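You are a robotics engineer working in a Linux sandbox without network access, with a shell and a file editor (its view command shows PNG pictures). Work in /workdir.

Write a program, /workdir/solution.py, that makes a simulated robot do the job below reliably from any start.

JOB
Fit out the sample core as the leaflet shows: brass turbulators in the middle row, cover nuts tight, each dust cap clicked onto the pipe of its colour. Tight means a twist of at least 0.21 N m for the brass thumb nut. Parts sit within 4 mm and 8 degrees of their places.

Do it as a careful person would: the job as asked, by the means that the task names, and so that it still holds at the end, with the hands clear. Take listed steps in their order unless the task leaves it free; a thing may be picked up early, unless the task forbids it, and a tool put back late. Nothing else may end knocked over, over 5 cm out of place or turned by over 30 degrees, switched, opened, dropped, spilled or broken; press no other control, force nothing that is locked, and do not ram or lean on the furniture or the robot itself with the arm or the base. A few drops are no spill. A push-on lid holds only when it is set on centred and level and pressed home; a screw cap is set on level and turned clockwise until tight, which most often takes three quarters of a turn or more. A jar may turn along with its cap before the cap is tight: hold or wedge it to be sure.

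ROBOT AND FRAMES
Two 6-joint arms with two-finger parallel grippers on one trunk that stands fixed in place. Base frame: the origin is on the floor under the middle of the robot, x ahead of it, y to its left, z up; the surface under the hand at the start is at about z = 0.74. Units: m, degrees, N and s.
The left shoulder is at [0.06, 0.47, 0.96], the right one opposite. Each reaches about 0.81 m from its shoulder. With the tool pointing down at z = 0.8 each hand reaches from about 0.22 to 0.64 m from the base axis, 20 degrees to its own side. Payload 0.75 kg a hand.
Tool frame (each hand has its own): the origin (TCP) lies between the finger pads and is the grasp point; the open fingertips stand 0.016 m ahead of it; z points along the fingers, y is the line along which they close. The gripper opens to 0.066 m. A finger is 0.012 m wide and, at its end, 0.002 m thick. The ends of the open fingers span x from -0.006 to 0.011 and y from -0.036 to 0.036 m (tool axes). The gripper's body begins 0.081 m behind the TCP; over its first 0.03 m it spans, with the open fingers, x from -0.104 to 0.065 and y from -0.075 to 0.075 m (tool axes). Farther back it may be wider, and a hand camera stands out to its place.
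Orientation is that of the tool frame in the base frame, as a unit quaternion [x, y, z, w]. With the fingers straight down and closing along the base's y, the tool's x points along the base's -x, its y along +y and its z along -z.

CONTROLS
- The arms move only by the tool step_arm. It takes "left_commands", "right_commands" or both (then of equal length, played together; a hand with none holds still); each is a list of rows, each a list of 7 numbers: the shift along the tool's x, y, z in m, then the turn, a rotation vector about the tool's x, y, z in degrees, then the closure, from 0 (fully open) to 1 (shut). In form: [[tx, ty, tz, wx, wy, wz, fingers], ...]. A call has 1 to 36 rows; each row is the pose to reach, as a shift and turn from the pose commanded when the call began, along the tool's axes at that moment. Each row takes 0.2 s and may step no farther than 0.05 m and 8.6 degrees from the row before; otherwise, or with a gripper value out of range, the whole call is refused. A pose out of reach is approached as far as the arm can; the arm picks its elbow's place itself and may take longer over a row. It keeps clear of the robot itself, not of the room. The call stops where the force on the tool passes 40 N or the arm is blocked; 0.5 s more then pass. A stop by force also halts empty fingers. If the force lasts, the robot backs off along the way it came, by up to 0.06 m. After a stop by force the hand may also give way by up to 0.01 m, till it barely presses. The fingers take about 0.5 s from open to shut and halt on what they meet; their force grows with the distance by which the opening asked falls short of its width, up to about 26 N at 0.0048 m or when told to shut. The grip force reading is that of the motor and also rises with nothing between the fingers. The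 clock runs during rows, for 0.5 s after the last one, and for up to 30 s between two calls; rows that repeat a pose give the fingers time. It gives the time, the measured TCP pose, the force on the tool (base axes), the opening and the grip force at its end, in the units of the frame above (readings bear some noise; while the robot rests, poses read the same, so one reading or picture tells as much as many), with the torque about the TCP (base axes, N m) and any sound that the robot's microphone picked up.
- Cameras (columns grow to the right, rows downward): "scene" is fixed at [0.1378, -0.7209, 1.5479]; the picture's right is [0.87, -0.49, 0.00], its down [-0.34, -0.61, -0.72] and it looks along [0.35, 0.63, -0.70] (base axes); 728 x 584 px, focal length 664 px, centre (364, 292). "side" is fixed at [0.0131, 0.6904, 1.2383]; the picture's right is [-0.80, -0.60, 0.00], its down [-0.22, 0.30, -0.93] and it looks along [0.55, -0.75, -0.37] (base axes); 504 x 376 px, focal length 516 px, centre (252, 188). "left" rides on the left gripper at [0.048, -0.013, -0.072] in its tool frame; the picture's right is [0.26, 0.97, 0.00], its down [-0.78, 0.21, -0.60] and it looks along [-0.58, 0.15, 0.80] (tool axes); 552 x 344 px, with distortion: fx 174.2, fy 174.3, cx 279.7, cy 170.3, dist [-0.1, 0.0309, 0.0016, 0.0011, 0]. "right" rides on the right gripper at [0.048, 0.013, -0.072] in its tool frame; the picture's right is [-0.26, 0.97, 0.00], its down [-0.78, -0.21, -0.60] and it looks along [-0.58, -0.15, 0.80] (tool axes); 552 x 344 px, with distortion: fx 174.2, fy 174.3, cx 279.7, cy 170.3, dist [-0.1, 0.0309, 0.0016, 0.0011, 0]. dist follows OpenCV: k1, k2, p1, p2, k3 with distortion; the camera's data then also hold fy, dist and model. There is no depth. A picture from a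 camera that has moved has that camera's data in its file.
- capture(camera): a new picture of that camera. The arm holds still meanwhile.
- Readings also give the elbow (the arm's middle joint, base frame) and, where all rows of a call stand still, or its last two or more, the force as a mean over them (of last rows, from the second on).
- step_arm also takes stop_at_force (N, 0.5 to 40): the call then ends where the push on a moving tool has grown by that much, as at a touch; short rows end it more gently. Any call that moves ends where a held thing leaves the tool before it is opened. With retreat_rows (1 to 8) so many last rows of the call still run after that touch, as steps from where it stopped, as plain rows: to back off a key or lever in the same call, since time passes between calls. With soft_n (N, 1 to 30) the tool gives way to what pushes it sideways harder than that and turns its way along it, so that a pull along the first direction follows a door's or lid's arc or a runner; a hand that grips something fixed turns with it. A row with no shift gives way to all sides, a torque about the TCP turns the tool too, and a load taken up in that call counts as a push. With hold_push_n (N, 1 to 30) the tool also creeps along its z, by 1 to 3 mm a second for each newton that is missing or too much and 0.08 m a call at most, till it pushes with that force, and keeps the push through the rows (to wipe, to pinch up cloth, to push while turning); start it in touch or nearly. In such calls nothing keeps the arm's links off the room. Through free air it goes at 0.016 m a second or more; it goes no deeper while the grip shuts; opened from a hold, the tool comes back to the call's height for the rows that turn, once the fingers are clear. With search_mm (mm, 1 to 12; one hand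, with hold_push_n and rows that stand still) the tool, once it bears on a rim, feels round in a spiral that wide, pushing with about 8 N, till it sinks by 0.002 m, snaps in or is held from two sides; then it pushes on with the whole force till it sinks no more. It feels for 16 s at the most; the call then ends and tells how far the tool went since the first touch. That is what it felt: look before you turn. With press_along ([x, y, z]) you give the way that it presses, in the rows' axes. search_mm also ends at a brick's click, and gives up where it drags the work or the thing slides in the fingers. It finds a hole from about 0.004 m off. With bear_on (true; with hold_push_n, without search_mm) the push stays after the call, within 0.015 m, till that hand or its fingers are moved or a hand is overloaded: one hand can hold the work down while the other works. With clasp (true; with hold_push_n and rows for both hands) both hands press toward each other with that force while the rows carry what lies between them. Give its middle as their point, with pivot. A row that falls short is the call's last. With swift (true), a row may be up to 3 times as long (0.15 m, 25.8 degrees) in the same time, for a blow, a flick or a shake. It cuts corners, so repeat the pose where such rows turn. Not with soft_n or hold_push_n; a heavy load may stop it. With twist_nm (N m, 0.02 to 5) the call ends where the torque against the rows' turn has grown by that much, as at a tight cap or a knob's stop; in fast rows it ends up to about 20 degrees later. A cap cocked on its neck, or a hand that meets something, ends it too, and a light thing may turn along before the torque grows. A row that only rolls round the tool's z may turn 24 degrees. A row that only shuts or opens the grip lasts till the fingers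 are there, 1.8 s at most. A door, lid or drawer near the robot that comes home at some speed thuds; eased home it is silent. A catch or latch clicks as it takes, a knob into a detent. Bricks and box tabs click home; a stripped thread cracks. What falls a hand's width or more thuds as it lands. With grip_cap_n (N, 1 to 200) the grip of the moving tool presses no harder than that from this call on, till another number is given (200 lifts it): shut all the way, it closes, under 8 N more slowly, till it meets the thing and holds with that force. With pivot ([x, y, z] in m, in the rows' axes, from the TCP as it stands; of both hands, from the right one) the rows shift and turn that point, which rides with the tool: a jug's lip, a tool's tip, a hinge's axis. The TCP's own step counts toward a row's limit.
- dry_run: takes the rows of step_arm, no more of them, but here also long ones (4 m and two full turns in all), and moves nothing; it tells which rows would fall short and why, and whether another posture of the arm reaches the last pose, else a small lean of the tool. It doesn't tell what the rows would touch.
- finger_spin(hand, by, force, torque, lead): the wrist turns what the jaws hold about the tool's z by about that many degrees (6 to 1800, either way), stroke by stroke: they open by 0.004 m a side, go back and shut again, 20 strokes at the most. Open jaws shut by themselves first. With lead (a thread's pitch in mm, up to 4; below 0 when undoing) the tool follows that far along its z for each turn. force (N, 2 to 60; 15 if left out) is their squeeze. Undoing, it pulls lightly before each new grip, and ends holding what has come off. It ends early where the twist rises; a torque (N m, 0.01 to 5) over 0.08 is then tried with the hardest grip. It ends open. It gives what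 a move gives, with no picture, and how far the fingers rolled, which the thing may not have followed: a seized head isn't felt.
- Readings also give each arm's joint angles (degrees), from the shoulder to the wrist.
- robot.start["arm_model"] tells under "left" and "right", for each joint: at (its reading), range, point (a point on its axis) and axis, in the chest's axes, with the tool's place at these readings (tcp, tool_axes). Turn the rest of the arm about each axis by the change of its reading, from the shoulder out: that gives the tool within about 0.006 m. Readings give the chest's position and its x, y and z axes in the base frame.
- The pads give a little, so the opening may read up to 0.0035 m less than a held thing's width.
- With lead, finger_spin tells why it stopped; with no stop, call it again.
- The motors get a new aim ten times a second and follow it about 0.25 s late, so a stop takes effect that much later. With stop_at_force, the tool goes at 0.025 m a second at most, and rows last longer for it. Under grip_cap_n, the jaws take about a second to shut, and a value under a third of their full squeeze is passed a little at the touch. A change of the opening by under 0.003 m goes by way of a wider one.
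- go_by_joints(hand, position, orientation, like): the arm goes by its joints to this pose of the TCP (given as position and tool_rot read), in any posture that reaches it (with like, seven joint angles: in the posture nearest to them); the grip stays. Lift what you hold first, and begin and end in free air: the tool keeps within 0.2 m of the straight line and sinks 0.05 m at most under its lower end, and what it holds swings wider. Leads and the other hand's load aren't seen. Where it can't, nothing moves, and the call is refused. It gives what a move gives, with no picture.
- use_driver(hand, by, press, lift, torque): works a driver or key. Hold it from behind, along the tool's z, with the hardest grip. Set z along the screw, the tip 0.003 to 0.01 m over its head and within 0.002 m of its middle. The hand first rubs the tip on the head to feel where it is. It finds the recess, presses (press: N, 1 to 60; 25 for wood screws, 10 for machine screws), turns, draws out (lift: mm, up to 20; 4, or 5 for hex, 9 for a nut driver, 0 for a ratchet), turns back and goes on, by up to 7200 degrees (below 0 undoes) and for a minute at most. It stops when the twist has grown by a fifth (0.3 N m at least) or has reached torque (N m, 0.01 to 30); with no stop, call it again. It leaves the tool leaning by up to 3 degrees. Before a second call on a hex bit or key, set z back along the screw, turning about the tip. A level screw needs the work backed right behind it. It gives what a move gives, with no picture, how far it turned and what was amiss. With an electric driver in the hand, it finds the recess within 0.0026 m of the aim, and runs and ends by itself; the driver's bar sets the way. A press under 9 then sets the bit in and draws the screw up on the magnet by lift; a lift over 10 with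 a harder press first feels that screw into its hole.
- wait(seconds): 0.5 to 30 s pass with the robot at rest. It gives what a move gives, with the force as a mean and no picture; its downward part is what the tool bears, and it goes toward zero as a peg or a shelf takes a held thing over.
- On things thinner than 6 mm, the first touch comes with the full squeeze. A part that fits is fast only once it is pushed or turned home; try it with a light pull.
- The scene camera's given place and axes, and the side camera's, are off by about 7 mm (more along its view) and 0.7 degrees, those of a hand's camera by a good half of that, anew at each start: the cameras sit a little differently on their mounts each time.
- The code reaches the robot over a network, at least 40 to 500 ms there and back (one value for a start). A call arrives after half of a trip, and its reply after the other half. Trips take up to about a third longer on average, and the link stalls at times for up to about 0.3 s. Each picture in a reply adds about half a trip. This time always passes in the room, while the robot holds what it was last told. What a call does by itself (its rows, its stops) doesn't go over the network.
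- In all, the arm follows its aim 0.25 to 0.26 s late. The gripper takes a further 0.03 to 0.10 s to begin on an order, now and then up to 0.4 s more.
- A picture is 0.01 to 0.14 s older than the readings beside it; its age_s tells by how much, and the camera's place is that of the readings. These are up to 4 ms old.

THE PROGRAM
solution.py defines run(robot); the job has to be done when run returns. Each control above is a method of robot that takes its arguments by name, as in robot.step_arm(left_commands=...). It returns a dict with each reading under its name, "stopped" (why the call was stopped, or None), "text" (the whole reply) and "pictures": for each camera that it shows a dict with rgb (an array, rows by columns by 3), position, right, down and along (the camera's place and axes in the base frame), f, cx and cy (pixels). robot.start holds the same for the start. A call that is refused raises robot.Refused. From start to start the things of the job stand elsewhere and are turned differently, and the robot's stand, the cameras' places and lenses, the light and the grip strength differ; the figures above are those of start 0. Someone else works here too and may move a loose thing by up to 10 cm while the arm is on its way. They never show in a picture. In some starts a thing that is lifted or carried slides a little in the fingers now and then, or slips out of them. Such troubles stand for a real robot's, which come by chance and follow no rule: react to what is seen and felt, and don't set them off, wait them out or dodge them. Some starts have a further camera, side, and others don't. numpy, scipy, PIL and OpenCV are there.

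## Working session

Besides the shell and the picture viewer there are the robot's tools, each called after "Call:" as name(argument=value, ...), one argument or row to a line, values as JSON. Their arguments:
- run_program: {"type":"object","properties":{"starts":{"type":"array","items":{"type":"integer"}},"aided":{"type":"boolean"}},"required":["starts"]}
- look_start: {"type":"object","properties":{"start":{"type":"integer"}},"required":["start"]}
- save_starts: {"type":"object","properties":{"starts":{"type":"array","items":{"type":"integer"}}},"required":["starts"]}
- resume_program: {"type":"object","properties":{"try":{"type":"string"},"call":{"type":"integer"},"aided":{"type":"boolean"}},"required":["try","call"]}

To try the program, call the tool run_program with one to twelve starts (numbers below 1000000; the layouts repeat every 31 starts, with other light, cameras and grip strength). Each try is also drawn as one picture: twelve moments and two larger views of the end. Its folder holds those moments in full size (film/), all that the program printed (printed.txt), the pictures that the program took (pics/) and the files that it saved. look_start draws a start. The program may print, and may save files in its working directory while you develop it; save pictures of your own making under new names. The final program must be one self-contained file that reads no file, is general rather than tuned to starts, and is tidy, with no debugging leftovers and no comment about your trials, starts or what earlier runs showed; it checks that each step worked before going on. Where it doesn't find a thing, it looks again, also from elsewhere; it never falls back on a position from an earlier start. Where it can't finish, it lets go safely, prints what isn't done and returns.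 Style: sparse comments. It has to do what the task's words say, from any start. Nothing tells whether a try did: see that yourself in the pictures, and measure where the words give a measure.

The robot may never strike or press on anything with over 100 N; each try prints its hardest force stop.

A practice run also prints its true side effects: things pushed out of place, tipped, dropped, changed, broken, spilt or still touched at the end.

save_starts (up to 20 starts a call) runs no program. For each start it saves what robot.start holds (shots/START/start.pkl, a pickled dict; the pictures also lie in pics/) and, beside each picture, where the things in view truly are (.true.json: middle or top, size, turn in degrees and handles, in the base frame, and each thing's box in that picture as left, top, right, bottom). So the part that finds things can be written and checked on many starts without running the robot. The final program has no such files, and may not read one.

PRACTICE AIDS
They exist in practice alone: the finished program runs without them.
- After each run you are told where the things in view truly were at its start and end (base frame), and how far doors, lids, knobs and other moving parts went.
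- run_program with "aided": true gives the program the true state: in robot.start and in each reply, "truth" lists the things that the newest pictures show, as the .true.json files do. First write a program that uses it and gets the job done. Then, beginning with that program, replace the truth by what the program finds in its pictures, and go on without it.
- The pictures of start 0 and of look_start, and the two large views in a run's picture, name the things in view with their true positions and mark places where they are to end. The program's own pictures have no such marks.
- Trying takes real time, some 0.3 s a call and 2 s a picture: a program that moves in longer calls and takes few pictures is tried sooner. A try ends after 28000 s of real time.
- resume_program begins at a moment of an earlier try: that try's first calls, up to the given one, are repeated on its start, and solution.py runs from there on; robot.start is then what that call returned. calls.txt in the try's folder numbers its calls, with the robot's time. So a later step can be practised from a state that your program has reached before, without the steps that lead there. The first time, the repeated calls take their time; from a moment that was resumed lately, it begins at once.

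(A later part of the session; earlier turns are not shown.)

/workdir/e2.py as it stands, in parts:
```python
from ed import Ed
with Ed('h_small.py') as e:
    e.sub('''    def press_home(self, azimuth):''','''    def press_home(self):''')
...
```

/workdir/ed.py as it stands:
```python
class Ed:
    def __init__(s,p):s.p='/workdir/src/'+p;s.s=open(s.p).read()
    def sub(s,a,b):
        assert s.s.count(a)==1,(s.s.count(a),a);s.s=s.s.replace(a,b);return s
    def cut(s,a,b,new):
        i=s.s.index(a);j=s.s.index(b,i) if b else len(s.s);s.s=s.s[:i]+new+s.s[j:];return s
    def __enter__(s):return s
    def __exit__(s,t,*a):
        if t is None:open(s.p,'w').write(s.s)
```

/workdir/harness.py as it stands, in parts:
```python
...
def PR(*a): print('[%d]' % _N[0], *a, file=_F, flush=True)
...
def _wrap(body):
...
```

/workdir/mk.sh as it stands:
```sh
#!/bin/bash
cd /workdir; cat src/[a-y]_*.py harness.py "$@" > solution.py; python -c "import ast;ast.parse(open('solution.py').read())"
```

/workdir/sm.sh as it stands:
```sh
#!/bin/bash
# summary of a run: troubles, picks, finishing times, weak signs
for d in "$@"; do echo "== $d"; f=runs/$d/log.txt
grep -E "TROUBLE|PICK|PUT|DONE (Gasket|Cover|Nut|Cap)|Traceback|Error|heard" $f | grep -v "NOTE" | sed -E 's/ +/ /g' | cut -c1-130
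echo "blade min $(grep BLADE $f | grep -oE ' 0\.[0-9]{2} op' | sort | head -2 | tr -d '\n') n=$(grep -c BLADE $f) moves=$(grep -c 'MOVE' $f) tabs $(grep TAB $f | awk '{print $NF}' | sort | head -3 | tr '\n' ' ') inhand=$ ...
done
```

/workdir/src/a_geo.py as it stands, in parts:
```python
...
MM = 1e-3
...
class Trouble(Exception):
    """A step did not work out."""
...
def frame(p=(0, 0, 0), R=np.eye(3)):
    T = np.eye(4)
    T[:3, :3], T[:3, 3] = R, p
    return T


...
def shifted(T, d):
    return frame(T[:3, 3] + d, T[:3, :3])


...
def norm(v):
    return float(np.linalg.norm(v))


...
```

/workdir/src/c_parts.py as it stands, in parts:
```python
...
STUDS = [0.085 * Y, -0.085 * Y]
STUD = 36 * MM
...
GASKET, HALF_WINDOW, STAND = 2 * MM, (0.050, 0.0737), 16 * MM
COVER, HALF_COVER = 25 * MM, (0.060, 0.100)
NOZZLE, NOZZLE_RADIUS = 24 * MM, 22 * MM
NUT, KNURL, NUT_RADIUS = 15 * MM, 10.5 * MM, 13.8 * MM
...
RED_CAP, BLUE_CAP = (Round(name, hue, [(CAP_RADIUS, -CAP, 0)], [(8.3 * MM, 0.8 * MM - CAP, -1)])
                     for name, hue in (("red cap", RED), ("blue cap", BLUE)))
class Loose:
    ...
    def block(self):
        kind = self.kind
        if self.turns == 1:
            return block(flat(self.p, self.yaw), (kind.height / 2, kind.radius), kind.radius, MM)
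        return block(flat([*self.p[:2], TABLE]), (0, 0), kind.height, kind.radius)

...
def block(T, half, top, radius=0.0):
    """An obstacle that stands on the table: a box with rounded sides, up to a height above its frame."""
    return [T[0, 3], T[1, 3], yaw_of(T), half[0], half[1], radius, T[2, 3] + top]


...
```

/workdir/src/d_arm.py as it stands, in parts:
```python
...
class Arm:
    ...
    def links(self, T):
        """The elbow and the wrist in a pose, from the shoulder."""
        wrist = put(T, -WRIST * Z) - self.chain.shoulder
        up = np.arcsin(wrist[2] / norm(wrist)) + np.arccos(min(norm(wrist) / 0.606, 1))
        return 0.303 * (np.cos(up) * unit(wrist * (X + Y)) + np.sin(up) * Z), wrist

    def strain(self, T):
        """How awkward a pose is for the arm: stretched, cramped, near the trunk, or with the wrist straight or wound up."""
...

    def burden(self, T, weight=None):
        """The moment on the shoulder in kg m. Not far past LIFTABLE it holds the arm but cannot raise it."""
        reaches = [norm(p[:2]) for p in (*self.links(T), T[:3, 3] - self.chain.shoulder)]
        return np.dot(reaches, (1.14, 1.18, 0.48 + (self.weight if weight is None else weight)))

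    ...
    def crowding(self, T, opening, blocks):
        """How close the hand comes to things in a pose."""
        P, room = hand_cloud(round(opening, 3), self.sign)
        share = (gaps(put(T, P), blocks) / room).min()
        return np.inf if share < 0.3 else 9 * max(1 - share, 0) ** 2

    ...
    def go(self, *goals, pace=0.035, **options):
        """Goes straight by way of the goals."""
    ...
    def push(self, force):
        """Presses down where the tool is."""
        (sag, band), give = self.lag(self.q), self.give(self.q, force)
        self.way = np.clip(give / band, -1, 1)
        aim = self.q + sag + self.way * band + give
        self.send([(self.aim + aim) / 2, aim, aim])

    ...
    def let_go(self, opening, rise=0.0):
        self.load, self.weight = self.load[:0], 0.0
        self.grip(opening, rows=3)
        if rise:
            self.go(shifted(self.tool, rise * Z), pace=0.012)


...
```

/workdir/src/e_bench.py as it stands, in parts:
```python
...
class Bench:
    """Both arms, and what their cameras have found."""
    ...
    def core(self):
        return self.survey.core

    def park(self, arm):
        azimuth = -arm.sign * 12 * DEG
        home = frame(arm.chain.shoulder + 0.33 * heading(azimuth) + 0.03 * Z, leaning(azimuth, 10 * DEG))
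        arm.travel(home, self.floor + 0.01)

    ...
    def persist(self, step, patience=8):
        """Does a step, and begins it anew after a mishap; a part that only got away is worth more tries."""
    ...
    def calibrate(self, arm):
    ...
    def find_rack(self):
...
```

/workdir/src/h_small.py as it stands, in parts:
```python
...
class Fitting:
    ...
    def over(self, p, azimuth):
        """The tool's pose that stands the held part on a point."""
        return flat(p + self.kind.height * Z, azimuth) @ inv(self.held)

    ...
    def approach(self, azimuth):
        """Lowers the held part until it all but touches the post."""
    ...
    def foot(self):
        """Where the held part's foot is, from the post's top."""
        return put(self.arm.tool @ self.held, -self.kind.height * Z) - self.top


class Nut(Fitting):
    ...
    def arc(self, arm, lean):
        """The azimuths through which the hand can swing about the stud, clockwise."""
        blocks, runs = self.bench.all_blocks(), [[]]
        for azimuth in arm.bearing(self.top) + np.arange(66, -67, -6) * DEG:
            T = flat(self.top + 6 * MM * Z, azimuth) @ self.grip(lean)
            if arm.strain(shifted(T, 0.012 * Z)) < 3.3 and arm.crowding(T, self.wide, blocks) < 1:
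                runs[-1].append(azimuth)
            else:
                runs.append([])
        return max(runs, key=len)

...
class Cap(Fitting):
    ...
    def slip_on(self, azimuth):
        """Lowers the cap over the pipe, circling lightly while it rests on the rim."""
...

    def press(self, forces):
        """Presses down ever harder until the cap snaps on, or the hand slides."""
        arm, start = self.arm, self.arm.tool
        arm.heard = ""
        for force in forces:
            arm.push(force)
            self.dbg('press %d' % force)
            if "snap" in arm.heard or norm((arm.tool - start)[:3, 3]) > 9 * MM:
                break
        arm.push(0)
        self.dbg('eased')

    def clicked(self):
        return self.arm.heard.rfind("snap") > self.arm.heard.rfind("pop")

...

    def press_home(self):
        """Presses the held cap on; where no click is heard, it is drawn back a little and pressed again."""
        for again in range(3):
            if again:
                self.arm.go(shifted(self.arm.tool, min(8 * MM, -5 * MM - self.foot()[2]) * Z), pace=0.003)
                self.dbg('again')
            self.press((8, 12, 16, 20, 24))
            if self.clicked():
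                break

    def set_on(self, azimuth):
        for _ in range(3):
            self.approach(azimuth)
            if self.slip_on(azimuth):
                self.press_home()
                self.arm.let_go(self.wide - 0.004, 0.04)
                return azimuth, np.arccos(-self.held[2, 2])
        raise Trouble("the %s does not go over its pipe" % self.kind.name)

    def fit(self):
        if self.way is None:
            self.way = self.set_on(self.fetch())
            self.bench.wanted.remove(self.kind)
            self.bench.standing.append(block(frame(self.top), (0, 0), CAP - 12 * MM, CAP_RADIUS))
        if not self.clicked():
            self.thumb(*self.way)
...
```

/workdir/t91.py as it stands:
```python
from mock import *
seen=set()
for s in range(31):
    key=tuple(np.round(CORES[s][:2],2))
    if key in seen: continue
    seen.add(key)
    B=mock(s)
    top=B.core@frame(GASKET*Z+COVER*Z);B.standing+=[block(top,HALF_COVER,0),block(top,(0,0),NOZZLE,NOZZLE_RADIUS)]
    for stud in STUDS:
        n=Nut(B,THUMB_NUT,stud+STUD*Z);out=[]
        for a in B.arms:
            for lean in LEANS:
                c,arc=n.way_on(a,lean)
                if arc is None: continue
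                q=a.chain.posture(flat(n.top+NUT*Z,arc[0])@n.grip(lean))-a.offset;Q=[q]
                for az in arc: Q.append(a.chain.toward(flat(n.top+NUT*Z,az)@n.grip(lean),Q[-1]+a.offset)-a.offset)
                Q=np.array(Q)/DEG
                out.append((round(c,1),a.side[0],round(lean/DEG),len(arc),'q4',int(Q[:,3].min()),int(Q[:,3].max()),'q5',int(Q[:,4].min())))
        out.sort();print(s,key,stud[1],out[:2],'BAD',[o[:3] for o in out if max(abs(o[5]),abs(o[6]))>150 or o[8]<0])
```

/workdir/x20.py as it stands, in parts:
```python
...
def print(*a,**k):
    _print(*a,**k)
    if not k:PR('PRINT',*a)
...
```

```bash
cd /workdir && python - <<'E'
from ed import Ed
with Ed('d_arm.py') as e:
    e.sub('''    def burden(self, T, weight=None):''','''    def bowed(self, T):
        """Whether the wrist bends downward in a pose; to bend it upward, the forearm has to roll over."""
        elbow, wrist = self.links(T)
        return np.cross(wrist - elbow, T[:3, 2]) @ np.cross(Z, wrist) > 0

    def burden(self, T, weight=None):''')
with Ed('h_small.py') as e:
    e.sub("if arm.strain(shifted(T, 0.012 * Z)) < 3.3 and arm.crowding(T, self.wide, blocks) < 1:","if arm.bowed(T) and arm.strain(shifted(T, 0.012 * Z)) < 3.3 and arm.crowding(T, self.wide, blocks) < 1:")
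E
python t91.py | sed -e "s/np.float64//g" -e "s/'//g" | grep -v "BAD \[\]"; for d in runs/044_*; do ./sm.sh $(basename $d) | grep -E "==|TROUBLE|blade|PUT"; done; grep -B2 -A2 "force" runs/044_start48/log.txt runs/044_start36/log.txt | cut -c1-260
```

```text
== 044_start31
[336] TROUBLE Slipped('the cover has moved')
[743] TROUBLE Trouble('the red cap is on its pipe, but no click was heard')
[757] TROUBLE Trouble('the red cap is on its pipe, but no click was heard')
[771] TROUBLE Trouble('the red cap is on its pipe, but no click was heard')
blade min  0.73 op 0.75 op n=12 moves=12 tabs 0.68 0.71 0.77  inhand=16 first=2 slip=5
== 044_start32
[664] PUT [290. -40. 748.5] t0 yaw 0 lean 18 az 0
blade min  0.75 op 0.83 op n=11 moves=11 tabs 0.76 0.78 0.85  inhand=16 first=2 slip=4
== 044_start34
[634] TROUBLE Slipped('the blue cap is not as it was seen')
blade min  0.81 op 0.82 op n=11 moves=11 tabs 0.61 0.63 0.78  inhand=19 first=2 slip=3
== 044_start35
[562] TROUBLE Trouble('a joint would pass its limit')
[567] TROUBLE Trouble('a joint would pass its limit')
[573] TROUBLE Trouble('a joint would pass its limit')
blade min  0.63 op 0.80 op n=12 moves=12 tabs 0.73 0.74 0.77  inhand=16 first=2 slip=0
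== 044_start36
[352] TROUBLE Slipped('the right hand missed a part')
blade min  0.77 op 0.78 op n=11 moves=11 tabs 0.54 0.57 0.72  inhand=14 first=2 slip=5
== 044_start38
blade min  0.65 op 0.68 op n=12 moves=12 tabs 0.63 0.70 0.76  inhand=15 first=2 slip=4
== 044_start44
blade min  0.74 op 0.75 op n=12 moves=12 tabs 0.60 0.69 0.75  inhand=15 first=2 slip=4
== 044_start47
blade min  0.77 op 0.78 op n=12 moves=12 tabs 0.73 0.76 0.85  inhand=14 first=2 slip=5
== 044_start48
blade min  0.82 op 0.83 op n=11 moves=11 tabs 0.57 0.71 0.75  inhand=14 first=2 slip=3
== 044_start52
[513] PUT [290. -40. 749.75] t0 yaw 0 lean 18 az 0
blade min  0.66 op 0.81 op n=12 moves=12 tabs 0.81 0.81 0.82  inhand=16 first=2 slip=4
== 044_start54
blade min  0.71 op 0.77 op n=12 moves=12 tabs 0.73 0.73 0.78  inhand=14 first=2 slip=3
== 044_start57
blade min  0.81 op 0.85 op n=11 moves=11 tabs 0.70 0.77 0.77  inhand=17 first=2 slip=3
runs/044_start48/log.txt-[370]   mv r 2 [536.11 -59.4  872.55] q [ 31.  56.  41.  34.  72. -80.] lag [-0.02 -3.15  0.66  0.47 -0.52 -0.42] F [ 1.7  0.8 -2.9] M [0.1, -0.09, -0.07] op 26.4 32.7 t 551.9 
runs/044_start48/log.txt-[370] NOTE docked [0.47 0.22 1.7 ] op 26.4 Fo [ 2.  1. -3.] M [0.1, -0.09, -0.07] lag [ 0.47 -0.52 -0.42] []
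runs/044_start48/log.txt:[371]    >> step_arm stopped in row 3 (right hand): the force on the tool passed its limit at 40 N (the readings are from after the stop); the commanded pose is now the measured one ['stopped in row 3 (right hand): the force on the too
runs/044_start48/log.txt-[372]   mv r 0 [536.62 -60.19 870.55] q [ 31.  56.  42.  34.  71. -80.] lag [ 0.01 -1.91 -0.3   0.   -0.32 -0.  ] F [ 4.8  2.7 -0.9] M [0.01, 0.18, 0.1] op 26.5 32.8 t 553.8 
runs/044_start48/log.txt-[372]   mv r 3 [536.62 -60.19 870.55] q [ 31.  56.  42.  34.  71. -80.] lag [ 0.01 -1.91 -0.3   0.   -0.32 -0.  ] F [ 4.8  2.7 -0.9] M [0.01, 0.18, 0.1] op 26.5 32.8 t 553.8 
--
runs/044_start36/log.txt-[494]   mv l 2 [530.2   65.4  871.62] q [ 52.  57.  41. -37.  75.  85.] lag [ 0.01  0.07 -1.7  -0.5   0.84 -0.37] F [ 1.9 -3.3  1.6] M [0.08, 0.11, 0.12] op 27.2 27.8 t 1148.7 
runs/044_start36/log.txt-[495]   mv l 2 [530.38  65.31 871.54] q [ 52.  58.  40. -37.  76.  85.] lag [ 0.29 -0.13 -1.77 -0.46  0.67 -0.35] F [-8.7 11.  -0.3] M [-0.14, -0.06, -0.08] op 27.2 27.6 t 1150.1 
runs/044_start36/log.txt:[496]    >> step_arm stopped in row 2 (left hand): the force on the tool passed its limit at 40 N (the readings are from after the stop); the commanded pose is now the measured one ['stopped in row 2 (left hand): the force on the tool 
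runs/044_start36/log.txt-[497]   mv l 0 [529.78  63.97 869.15] q [ 52.  58.  41. -38.  75.  85.] lag [ 0.03 -1.91 -0.11 -0.18 -0.42  0.06] F [-5.4  7.2 -2. ] M [-0.06, -0.08, -0.11] op 26.5 28.0 t 1152.8 
runs/044_start36/log.txt-[497]   mv l 2 [529.78  63.97 869.15] q [ 52.  58.  41. -38.  75.  85.] lag [ 0.03 -1.91 -0.11 -0.18 -0.42  0.06] F [-5.4  7.2 -2. ] M [-0.06, -0.08, -0.11] op 26.5 28.0 t 1152.8 
```

```bash
cd /workdir && L=$(grep -n "passed its limit" runs/044_start48/log.txt | head -1 | cut -d: -f1); sed -n "$((L-12)),$((L+10))p" runs/044_start48/log.txt | cut -c1-200; echo; L=$(grep -n "passed its limit" runs/044_start36/log.txt | head -1 | cut -d: -f1); sed -n "$((L-12)),$((L+10))p" runs/044_start36/log.txt | cut -c1-200; echo; L=$(grep -n "missed a part" runs/044_start36/log.txt | head -1 | cut -d: -f1); sed -n "$((L-16)),$((L+14))p" runs/044_start36/log.txt | cut -c1-200
```

```text
[361]   mv r 17 [537.35 -61.04 894.05] q [ 31.  55.  40.  34.  74. -79.] lag [-0.06 -0.41 -0.65  0.29  0.09  0.15] F [-11.3  -7.7  -1. ] M [0.13, -0.15, -0.07] op 26.4 33.0 t 543.4 
[362] HOVER [536.34 -59.78 869.36] [-0.05  0.28 -0.91  0.04 -0.54  0.  ] [(41, 0.79), (42, 0.81)]
[362] APPEARS [ 0.05 -0.03  0.57  0.01  0.18 -0.72] 155 0.84
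[363]   mv r 3 [535.66 -60.61 888.84] q [ 31.  55.  41.  34.  73. -79.] lag [ 0.2  -0.3  -0.71  0.19  0.07 -0.14] F [3.8 2.  1.9] M [-0.03, 0.21, 0.1] op 26.4 33.2 t 544.8 
[364]   mv r 3 [535.38 -59.01 884.54] q [ 31.  56.  41.  34.  73. -79.] lag [ 0.12 -0.35 -0.21  0.45 -0.3  -0.26] F [ 0.7 -0.1  2.2] M [-0.08, 0.15, 0.14] op 26.4 33.5 t 546.0 
[365]   mv r 3 [535.91 -58.51 878.34] q [ 31.  56.  41.  34.  72. -79.] lag [-0.21 -0.49  0.03  0.44 -0.21 -0.37] F [0.5 0.  1.8] M [-0.16, 0.09, 0.07] op 26.4 32.9 t 547.1 
[366]   mv r 2 [535.61 -58.6  875.04] q [ 31.  56.  42.  34.  72. -80.] lag [-0.29 -0.65  0.24  0.5  -0.21 -0.48] F [2.6 3.  1.8] M [-0.13, 0.14, 0.11] op 26.4 32.7 t 548.1 
[367]   mv r 2 [534.32 -59.77 872.26] q [ 31.  56.  42.  34.  72. -80.] lag [-0.32 -2.98 -0.25  0.44 -0.07 -0.14] F [ 0.6  1.5 -3.8] M [0.1, -0.19, -0.1] op 26.4 32.8 t 549.0 
[368]   mv r 2 [536.33 -59.49 872.34] q [ 31.  56.  42.  34.  71. -80.] lag [-0.31 -0.54 -0.87  0.41  0.29 -0.1 ] F [-12.2  -6.1  -0.6] M [-0.02, -0.15, -0.02] op 26.4 33.0 t 550.0 
[369]   mv r 2 [536.22 -59.4  872.35] q [ 31.  56.  42.  34.  72. -80.] lag [-0.27 -0.86 -0.21  0.38  0.03  0.04] F [-8.3 -3.7 -0.4] M [0.03, -0.14, -0.07] op 26.4 33.2 t 551.0 
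[370]   mv r 2 [536.11 -59.4  872.55] q [ 31.  56.  41.  34.  72. -80.] lag [-0.02 -3.15  0.66  0.47 -0.52 -0.42] F [ 1.7  0.8 -2.9] M [0.1, -0.09, -0.07] op 26.4 32.7 t 551.9 
[370] NOTE docked [0.47 0.22 1.7 ] op 26.4 Fo [ 2.  1. -3.] M [0.1, -0.09, -0.07] lag [ 0.47 -0.52 -0.42] []
[371]    >> step_arm stopped in row 3 (right hand): the force on the tool passed its limit at 40 N (the readings are from after the stop); the commanded pose is now the measured one ['stopped in row 3
[372]   mv r 0 [536.62 -60.19 870.55] q [ 31.  56.  42.  34.  71. -80.] lag [ 0.01 -1.91 -0.3   0.   -0.32 -0.  ] F [ 4.8  2.7 -0.9] M [0.01, 0.18, 0.1] op 26.5 32.8 t 553.8 
[372]   mv r 3 [536.62 -60.19 870.55] q [ 31.  56.  42.  34.  71. -80.] lag [ 0.01 -1.91 -0.3   0.   -0.32 -0.  ] F [ 4.8  2.7 -0.9] M [0.01, 0.18, 0.1] op 26.5 32.8 t 553.8 
[373]   mv r 25 [533.32 -55.9  868.78] q [ 52.  56.  42. -36.  71.  77.] lag [ 0.21 -0.37 -0.71 -0.02  0.21 -0.16] F [ -6.6 -10.8   0. ] M [0.35, -0.12, 0.16] op 26.4 33.2 t 559.4 
[373] NOTE first [ 0.38  0.24 -2.08] op 26.4 Fo [ -7. -11.   0.] M [0.35, -0.12, 0.16] lag [-0.02  0.21 -0.16] []
[374]   mv r 4 [533.73 -55.43 868.46] q [ 52.  59.  38. -35.  74.  76.] lag [ 0.3  -1.23  0.16 -0.2  -1.72 -0.38] F [-17.4 -21.9   0.1] M [0.17, -0.19, 0.06] op 26.4 33.1 t 560.7 
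[375]   mv r 5 [532.95 -56.13 868.89] q [ 52.  55.  44. -36.  69.  77.] lag [-0.19 -3.72  0.86 -0.27  0.24  0.5 ] F [17.  19.5 -4.5] M [-0.22, 0.08, -0.1] op 26.4 32.3 t 562.3 
[376]   mv r 4 [533.22 -55.9  868.78] q [ 52.  56.  43. -36.  70.  77.] lag [ 0.23 -0.49 -1.34 -0.07  0.62 -0.28] F [ -8.5 -11.4  -1.3] M [0.27, -0.22, 0.19] op 26.4 33.0 t 563.7 
[376] NOTE span 0.6 [ 0.28  0.26 -2.07] op 26.4 Fo [ -8. -11.  -1.] M [0.27, -0.22, 0.19] lag [-0.07  0.62 -0.28] []
[377]   mv r 3 [533.22 -55.81 868.78] q [ 52.  56.  43. -36.  70.  77.] lag [ 0.22 -0.52 -1.31 -0.03  0.61 -0.32] F [-2.8 -2.1  0.4] M [0.07, -0.11, 0.07] op 38.4 0.1 t 565.9 
[378]   mv r 23 [536.45 -59.97 870.74] q [ 31.  56.  43.  34.  70. -80.] lag [-0.33 -0.22 -1.03  0.52  0.4  -0.47] F [-11.9  -7.8  -0.5] M [0.05, -0.13, -0.11] op 38.4 0.0 t 571.4 

[485]   mv l 2 [321.51   8.19 760.94] q [  48.   44.   92.   61.   40. -110.] lag [ 0.18 -0.21 -0.81 -0.11  0.11  0.12] F [-1.7  3.5  2.4] M [-0.01, 0.13, -0.07] op 41.7 0.1 t 1128.5 
[486]   mv l 2 [321.41   8.19 760.54] q [  48.   44.   92.   61.   40. -110.] lag [-0.11 -0.22 -0.82 -0.45  0.43  0.6 ] F [-2.   2.3  3. ] M [-0.04, 0.07, 0.0] op 41.7 0.0 t 1129.9 
[487]   mv l 5 [321.31   8.32 760.23] q [  48.   44.   92.   61.   40. -109.] lag [-0.03 -0.37 -0.6  -0.28  0.05  0.37] F [-4.2  4.2  3.4] M [0.01, -0.09, 0.12] op 27.2 28.1 t 1132.1 
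[488]   mv l 4 [322.1    9.59 796.5 ] q [  48.   39.   93.   57.   42. -104.] lag [-0.07 -2.61 -0.38  0.06  0.56  0.09] F [ 4.5 -5.5 -3.9] M [-0.02, -0.12, 0.14] op 27.2 27.9 t 1133.9 
[489]   mv l 22 [531.04  66.49 891.96] q [ 52.  56.  40. -37.  78.  84.] lag [ 0.26 -0.26 -1.02 -0.5   0.07 -0.23] F [-1.7  1.7  1.5] M [0.08, 0.11, 0.09] op 27.2 27.6 t 1142.1 
[490] HOVER [531.74  65.47 868.29] [ 0.13 -0.38  0.43 -0.06 -0.79 -0.  ] [(49, 0.98), (49, 0.98)]
[490] APPEARS [-1.91 -0.85  0.53  0.18 -0.5  -0.29] 63 0.74
[491]   mv l 2 [531.03  64.9  888.25] q [ 52.  57.  39. -37.  77.  83.] lag [ 0.24 -0.38 -1.1  -0.15 -0.1  -0.15] F [-8.9 10.  -0.9] M [0.04, -0.02, 0.05] op 27.2 28.6 t 1144.3 
[492]   mv l 3 [529.57  64.65 879.83] q [ 52.  57.  40. -37.  76.  84.] lag [ 0.21 -0.18 -1.1  -0.19  0.24 -0.52] F [ 1.3 -2.   2. ] M [0.06, 0.09, 0.06] op 27.2 27.5 t 1145.9 
[493]   mv l 2 [529.67  63.93 876.83] q [ 52.  57.  40. -37.  76.  84.] lag [-0.1  -0.09 -1.06 -0.41  0.31 -0.41] F [-0.1 -0.2  1.9] M [0.06, 0.06, 0.09] op 27.2 27.7 t 1147.3 
[494]   mv l 2 [530.2   65.4  871.62] q [ 52.  57.  41. -37.  75.  85.] lag [ 0.01  0.07 -1.7  -0.5   0.84 -0.37] F [ 1.9 -3.3  1.6] M [0.08, 0.11, 0.12] op 27.2 27.8 t 1148.7 
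[495]   mv l 2 [530.38  65.31 871.54] q [ 52.  58.  40. -37.  76.  85.] lag [ 0.29 -0.13 -1.77 -0.46  0.67 -0.35] F [-8.7 11.  -0.3] M [-0.14, -0.06, -0.08] op 27.2 27.6 t 1150.1 
[496]    >> step_arm stopped in row 2 (left hand): the force on the tool passed its limit at 40 N (the readings are from after the stop); the commanded pose is now the measured one ['stopped in row 2 
[497]   mv l 0 [529.78  63.97 869.15] q [ 52.  58.  41. -38.  75.  85.] lag [ 0.03 -1.91 -0.11 -0.18 -0.42  0.06] F [-5.4  7.2 -2. ] M [-0.06, -0.08, -0.11] op 26.5 28.0 t 1152.8 
[497]   mv l 2 [529.78  63.97 869.15] q [ 52.  58.  41. -38.  75.  85.] lag [ 0.03 -1.91 -0.11 -0.18 -0.42  0.06] F [-5.4  7.2 -2. ] M [-0.06, -0.08, -0.11] op 26.5 28.0 t 1152.8 
[498]   mv l 2 [529.99  63.94 868.35] q [ 52.  57.  41. -38.  75.  85.] lag [-0.32 -1.8  -0.55  0.3   0.08 -0.01] F [ 3.  -6.7  1.9] M [0.17, 0.06, 0.11] op 26.5 27.9 t 1154.2 
[499]   mv l 2 [530.19  64.04 868.24] q [ 52.  57.  42. -38.  75.  85.] lag [-0.31  0.67 -1.06  0.29  0.26 -0.16] F [-3.4  1.4  8.6] M [0.19, 0.14, 0.08] op 26.5 28.1 t 1155.6 
[499] NOTE docked [ 0.35 -0.89 -0.44] op 26.5 Fo [-3.  1.  9.] M [0.19, 0.14, 0.08] lag [ 0.29  0.26 -0.16] []
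[500]   mv l 3 [530.28  64.06 868.14] q [ 52.  58.  41. -38.  75.  85.] lag [-0.29  0.76 -0.54  0.4  -0.01 -0.04] F [-5.8  3.  10.1] M [0.14, 0.03, 0.01] op 26.5 28.0 t 1157.2 
[501]   mv l 27 [536.36  71.78 867.68] q [ 28.  57.  42.  40.  75. -86.] lag [-0.04 -0.24 -0.67  0.15  0.05 -0.16] F [-12.7   7.3   1.2] M [-0.09, -0.07, 0.11] op 26.5 28.2 t 1163.6 
[501] NOTE first [ 1.7   1.84 -1.05] op 26.5 Fo [-13.   7.   1.] M [-0.09, -0.07, 0.11] lag [ 0.15  0.05 -0.16] []
[502]   mv l 4 [536.83  71.61 867.46] q [ 28.  59.  39.  40.  77. -85.] lag [-0.12  0.08 -2.17  0.51 -0.13  0.44] F [-23.6  15.9   3.1] M [-0.02, -0.04, 0.05] op 26.5 28.5 t 1165.4 
[503]   mv l 5 [536.    72.05 867.7 ] q [ 28.  56.  44.  40.  73. -86.] lag [ 0.31 -3.59  0.89  0.51  0.2  -0.92] F [ 20.2 -11.2  -4.1] M [0.28, 0.28, -0.07] op 26.7 27.9 t 1167.4 

[339] INHAND cover True [ 0.49 -0.83 -1.65  0.27 -0.74  0.39] 177 0.93 holes [ 0.21  0.39 -4.99  1.49  0.4  -5.52] op 43.1 []
[340]   mv r 5 [531.48 -19.79 861.89] q [45. 45. 64. -8. 36. 14.] lag [-0.04 -0.92 -0.8   0.03 -0.11  0.31] F [-5.7 -7.3 -2.6] M [0.04, -0.02, 0.06] op 43.1 27.2 t 675.0 
[341] INHAND cover True [ 0.54 -0.46 -0.72 -0.17 -0.71 -0.01] 151 0.82 holes [  1.52  -0.74 -14.89   2.    -0.74 -14.63] op 43.1 []
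[342]   mv r 3 [531.58 -19.68 861.7 ] q [45. 46. 64. -8. 36. 14.] lag [-0.09 -1.   -0.69  0.28 -0.2   0.  ] F [0.  0.5 0.1] M [-0.04, 0.01, 0.02] op 51.4 0.1 t 678.8 
[343]   mv r 7 [531.49 -19.91 910.06] q [45. 42. 61. -7. 43. 13.] lag [-0.11 -2.84 -0.93  0.3   0.15 -0.63] F [ 0.6  0.6 -3.8] M [0.1, -0.15, 0.02] op 51.4 0.0 t 681.2 
[344] INHAND cover True [ 0.6   0.26  0.1   0.47  0.07 -0.41] 193 0.77 holes [  1.18   0.45 -12.71  -0.05   0.46 -14.09] op 51.4 []
[345]   mv l 8 [383.72 401.37 990.16] q [ 12. -10. 116.   1.  64.  -0.] lag [-0.25 -1.49 -0.15  0.2   0.13 -0.19] F [ 6.4 -1.9 -0.3] M [-0.06, -0.19, 0.01] op 65.7 0.1 t 686.0 
[345] DONE Cover t 681.2 []
[345] PICK thumb nut right [403.22  13.28 749.75] t0 yaw -0 lean 21 az 55
[346]   mv r 8 [403.13  14.44 803.31] q [54. 45. 73.  1. 42. -0.] lag [ 0.09 -0.55  0.21 -0.09 -0.29  0.27] F [1.9 1.1 1.5] M [-0.17, 0.12, 0.01] op 41.3 0.1 t 690.4 
[347] SIGHT thumb nut [403.22  13.28] d 0.13 [ 59  29 -25 -19 -26 -13 -18 -11 -17 -12] t0 yaw -0 [-0.32 -0.99] []
[348]   mv r 4 [402.6   10.5  790.81] q [54. 46. 74.  1. 40.  1.] lag [-0.14 -0.39 -0.07  0.1  -0.04 -0.03] F [0.4 0.6 2.4] M [-0.15, 0.14, -0.02] op 41.3 0.0 t 693.1 
[349]   mv r 4 [402.18  10.37 777.54] q [54. 47. 73.  2. 39. -0.] lag [-0.01 -0.56 -0.23 -0.11 -0.68  0.07] F [-4.4 -5.9  2.2] M [-0.19, 0.08, 0.04] op 41.3 0.1 t 694.9 
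[350]   mv r 3 [401.85  12.05 768.78] q [54. 48. 74.  1. 38.  1.] lag [ 0.09 -0.49  0.17  0.08 -0.38 -0.19] F [ 0.1 -0.2  2.8] M [-0.1, 0.11, -0.02] op 41.3 0.0 t 696.5 
[351]   mv r 3 [402.42  11.56 761.86] q [54. 49. 73.  1. 37.  0.] lag [-0.15 -0.61 -0.27  0.25 -0.29 -0.23] F [-5.1 -6.2  2.3] M [-0.03, 0.0, -0.01] op 41.3 0.1 t 698.1 
[352]   mv r 5 [403.1   12.16 762.17] q [54. 49. 74.  1. 37. -0.] lag [-0.09 -0.6  -0.3   0.05  0.04 -0.03] F [-0.6 -0.6  1.6] M [-0.2, 0.09, 0.0] op 0.0 14.7 t 700.4 
[352] TROUBLE Slipped('the right hand missed a part')
[353]   mv r 3 [403.13  12.05 761.95] q [54. 49. 73.  1. 37.  0.] lag [-0.11 -0.8   0.17  0.17 -0.66 -0.19] F [-4.4 -6.9  1.8] M [0.12, -0.1, 0.02] op 59.7 0.1 t 702.4 
[354]   mv r 5 [404.31  13.45 790.77] q [54. 47. 72.  1. 41. -0.] lag [-0.05 -3.22  0.12 -0.04 -0.49  0.1 ] F [-0.9  0.4 -3. ] M [0.16, -0.07, -0.02] op 59.7 0.0 t 704.4 
[354] PRINT Trying again: the right hand missed a part
[355]   mv r 12 [ 359.32 -113.39  929.62] q [49. 15. 96.  1. 55.  0.] lag [ 0.1  -1.98 -0.36  0.04  0.31  0.  ] F [ 3.4  3.2 -2. ] M [0.18, -0.07, 0.0] op 59.7 0.0 t 707.8 
[356] SIGHT thumb nut [319.62   7.72] d 0.29 [39 39 19 24 29 13  9  8 18  5] t0 yaw -0 [-1.14 -2.59] []
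[356] SIGHT blue cap [ 575.62 -154.28] d 0.37 [-27 -35 -11 -10   0  -4   7  -9  -6   1] None []
[356] PICK thumb nut right [ 422.71 -126.15  749.75] t0 yaw -0 lean 21 az 8
[357]   mv r 11 [ 422.59 -125.71  803.62] q [ 48.  32.  97. -21.  37.  57.] lag [ 0.03 -0.17  0.06 -0.62 -0.42  0.64] F [0.4 1.7 2.5] M [-0.16, 0.12, -0.09] op 41.9 0.0 t 714.3 
[358] SIGHT thumb nut [ 422.71 -126.15] d 0.13 [ 59  31  -4 -14 -18 -12   2 -21 -14 -18] t0 yaw -0 [ 0.05 -0.19] []
[359]   mv r 4 [ 421.28 -125.5   790.06] q [ 48.  34.  97. -23.  35.  59.] lag [ 0.24 -0.32  0.22 -0.64 -0.42  0.76] F [-0.4  1.4  2.5] M [-0.16, 0.09, -0.07] op 41.9 0.0 t 717.0 
[360]   mv r 4 [ 421.49 -126.89  777.9 ] q [ 48.  35.  98. -24.  34.  61.] lag [-0.1  -0.37  0.28 -0.25 -0.71  0.18] F [1.6 1.  2.7] M [-0.16, 0.1, -0.08] op 41.9 0.0 t 718.8 
[361]   mv r 3 [ 421.06 -125.73  768.46] q [ 48.  37.  98. -25.  33.  61.] lag [-0.13 -0.32  0.19 -0.39 -0.44  0.27] F [1.3 1.8 3.1] M [-0.16, 0.1, -0.04] op 41.9 0.1 t 720.5 
[362]   mv r 2 [ 420.8  -126.67  762.63] q [ 48.  37.  98. -25.  32.  62.] lag [-0.18 -0.18 -0.61 -0.11 -0.2  -0.04] F [-3.8 -3.   2.6] M [-0.15, 0.12, -0.09] op 41.9 0.1 t 721.8 
[363]   mv r 2 [ 420.81 -126.29  761.12] q [ 48.  38.  98. -25.  32.  62.] lag [-0.2  -0.19 -0.63 -0.21 -0.01  0.02] F [-4.3 -4.1  1.4] M [0.06, -0.06, 0.07] op 41.9 0.1 t 723.2 
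```

```bash
cd /workdir && ls x*.py && cat x22.py x21.py 2>/dev/null | head -70
```

```text
x1.py
x10.py
x11.py
x12.py
x13.py
x14.py
x15.py
x16.py
x17.py
x18.py
x19.py
x2.py
x20.py
x21.py
x22.py
x3.py
x4.py
x5.py
x6.py
x7.py
x8.py
def body(robot):
    B=Bench(robot);L,R=B.arms
    B.calibrate(R);B.calibrate(L);B.find_rack();B.wanted=[]
    for P in (Gasket,Cover):
        try:B.persist(P(B).fit);PR('DONE',P.name)
        except Trouble as e:print(P.name,e)
    print('end')
run=_wrap(body)
def body(robot):
    L=_pk.load(open('/workdir/runs/040_start19/log.pkl','rb'))
    B=Bench.__new__(Bench);a=Arm(robot,'right');B.arms=[a];B.survey=Survey([a,a]);B.survey.core=L['core'];_BENCH.append(B)
    a.offset=L['arms']['right']['offset'];a.mount=L['arms']['right']['mount'];a.closure=1.
    T=a.tool
    def nt(w):
        a.look();PR('N',w,(a.tool-T)[:3,3]*1e3,a.force,'op %.1f'%(a.opening*1e3),a.heard);a.heard=''
    for rep in range(2):
        for h in range(2,15,2):
            a.go(shifted(T,h*MM*Z),pace=.003,hold=1);nt('up %d'%h)
        a.go(shifted(T,7*MM*Z),pace=.003,hold=1);nt('down')
        for f in(4,8,12,16,20,24,0):
            a.push(f);nt('push %d'%f)
run=_wrap(body)
```

```bash
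cd /workdir && python - <<'E'
from ed import Ed
with Ed('h_small.py') as e:
    e.cut('''    def press(self, forces):''','''    def clicked(self):''','''    def press(self, forces):
        """Presses down ever harder until the cap snaps on or the hand slides, then eases off short of a pull."""
        arm, start = self.arm, self.arm.tool
        for force in forces:
            arm.push(force)
            self.dbg('press %d' % force)
            if self.clicked() or norm((arm.tool - start)[:3, 3]) > 9 * MM:
                break
        arm.push(5)
        self.dbg('eased')

''')
    e.cut('''    def press_home(self):''','''        raise Trouble("the %s does not go over its pipe"''','''    def set_on(self, azimuth):
        """Presses the held cap on; one that does not click is drawn back and let go, so that it sits straight."""
        arm = self.arm
        for _ in range(3):
            arm.heard = ""
            self.approach(azimuth)
            if self.slip_on(azimuth):
                self.press((8, 12, 16, 20))
                if not self.clicked():
                    arm.go(shifted(arm.tool, min(8 * MM, -7 * MM - self.foot()[2]) * Z), pace=0.003)
                    self.dbg('again')
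                arm.let_go(self.wide - 0.004, 0.04)
                self.dbg('released')
                return azimuth, np.arccos(-self.held[2, 2])
''')
E
cat > x23.py <<'E'
_cp=Cap.press
def cp(s,forces):
    if forces[0]==8 and s.kind is _THUMBED[0]:return
    _cp(s,forces)
Cap.press=cp
_THUMBED=[None]
def appears(*a):return None
def body(robot):
    B=Bench(robot);L,R=B.arms
    B.calibrate(R);B.calibrate(L);B.find_rack();B.wanted=[RED_CAP,BLUE_CAP]
    top=B.core@frame(GASKET*Z+COVER*Z);B.standing+=[block(top,HALF_COVER,0),block(top,(0,0),NOZZLE,NOZZLE_RADIUS)]+[block(B.core@frame(s+STUD*Z),(0,0),7*MM,NUT_RADIUS) for s in STUDS]
    B.floor=top[2,3]+NOZZLE+.014
    _THUMBED[0]=(RED_CAP,BLUE_CAP)[int(robot.start['left_position'][0]*1e4)%2]
    PR('THUMBED',_THUMBED[0].name)
    for k in (RED_CAP,BLUE_CAP):
        try:B.persist(Cap(B,k).fit)
        except Trouble as e:print(k.name,e)
    B.park(B.busy)
    print('end')
run=_wrap(body)
E
./mk.sh x12.py x23.py
```

```text
(no output)
```

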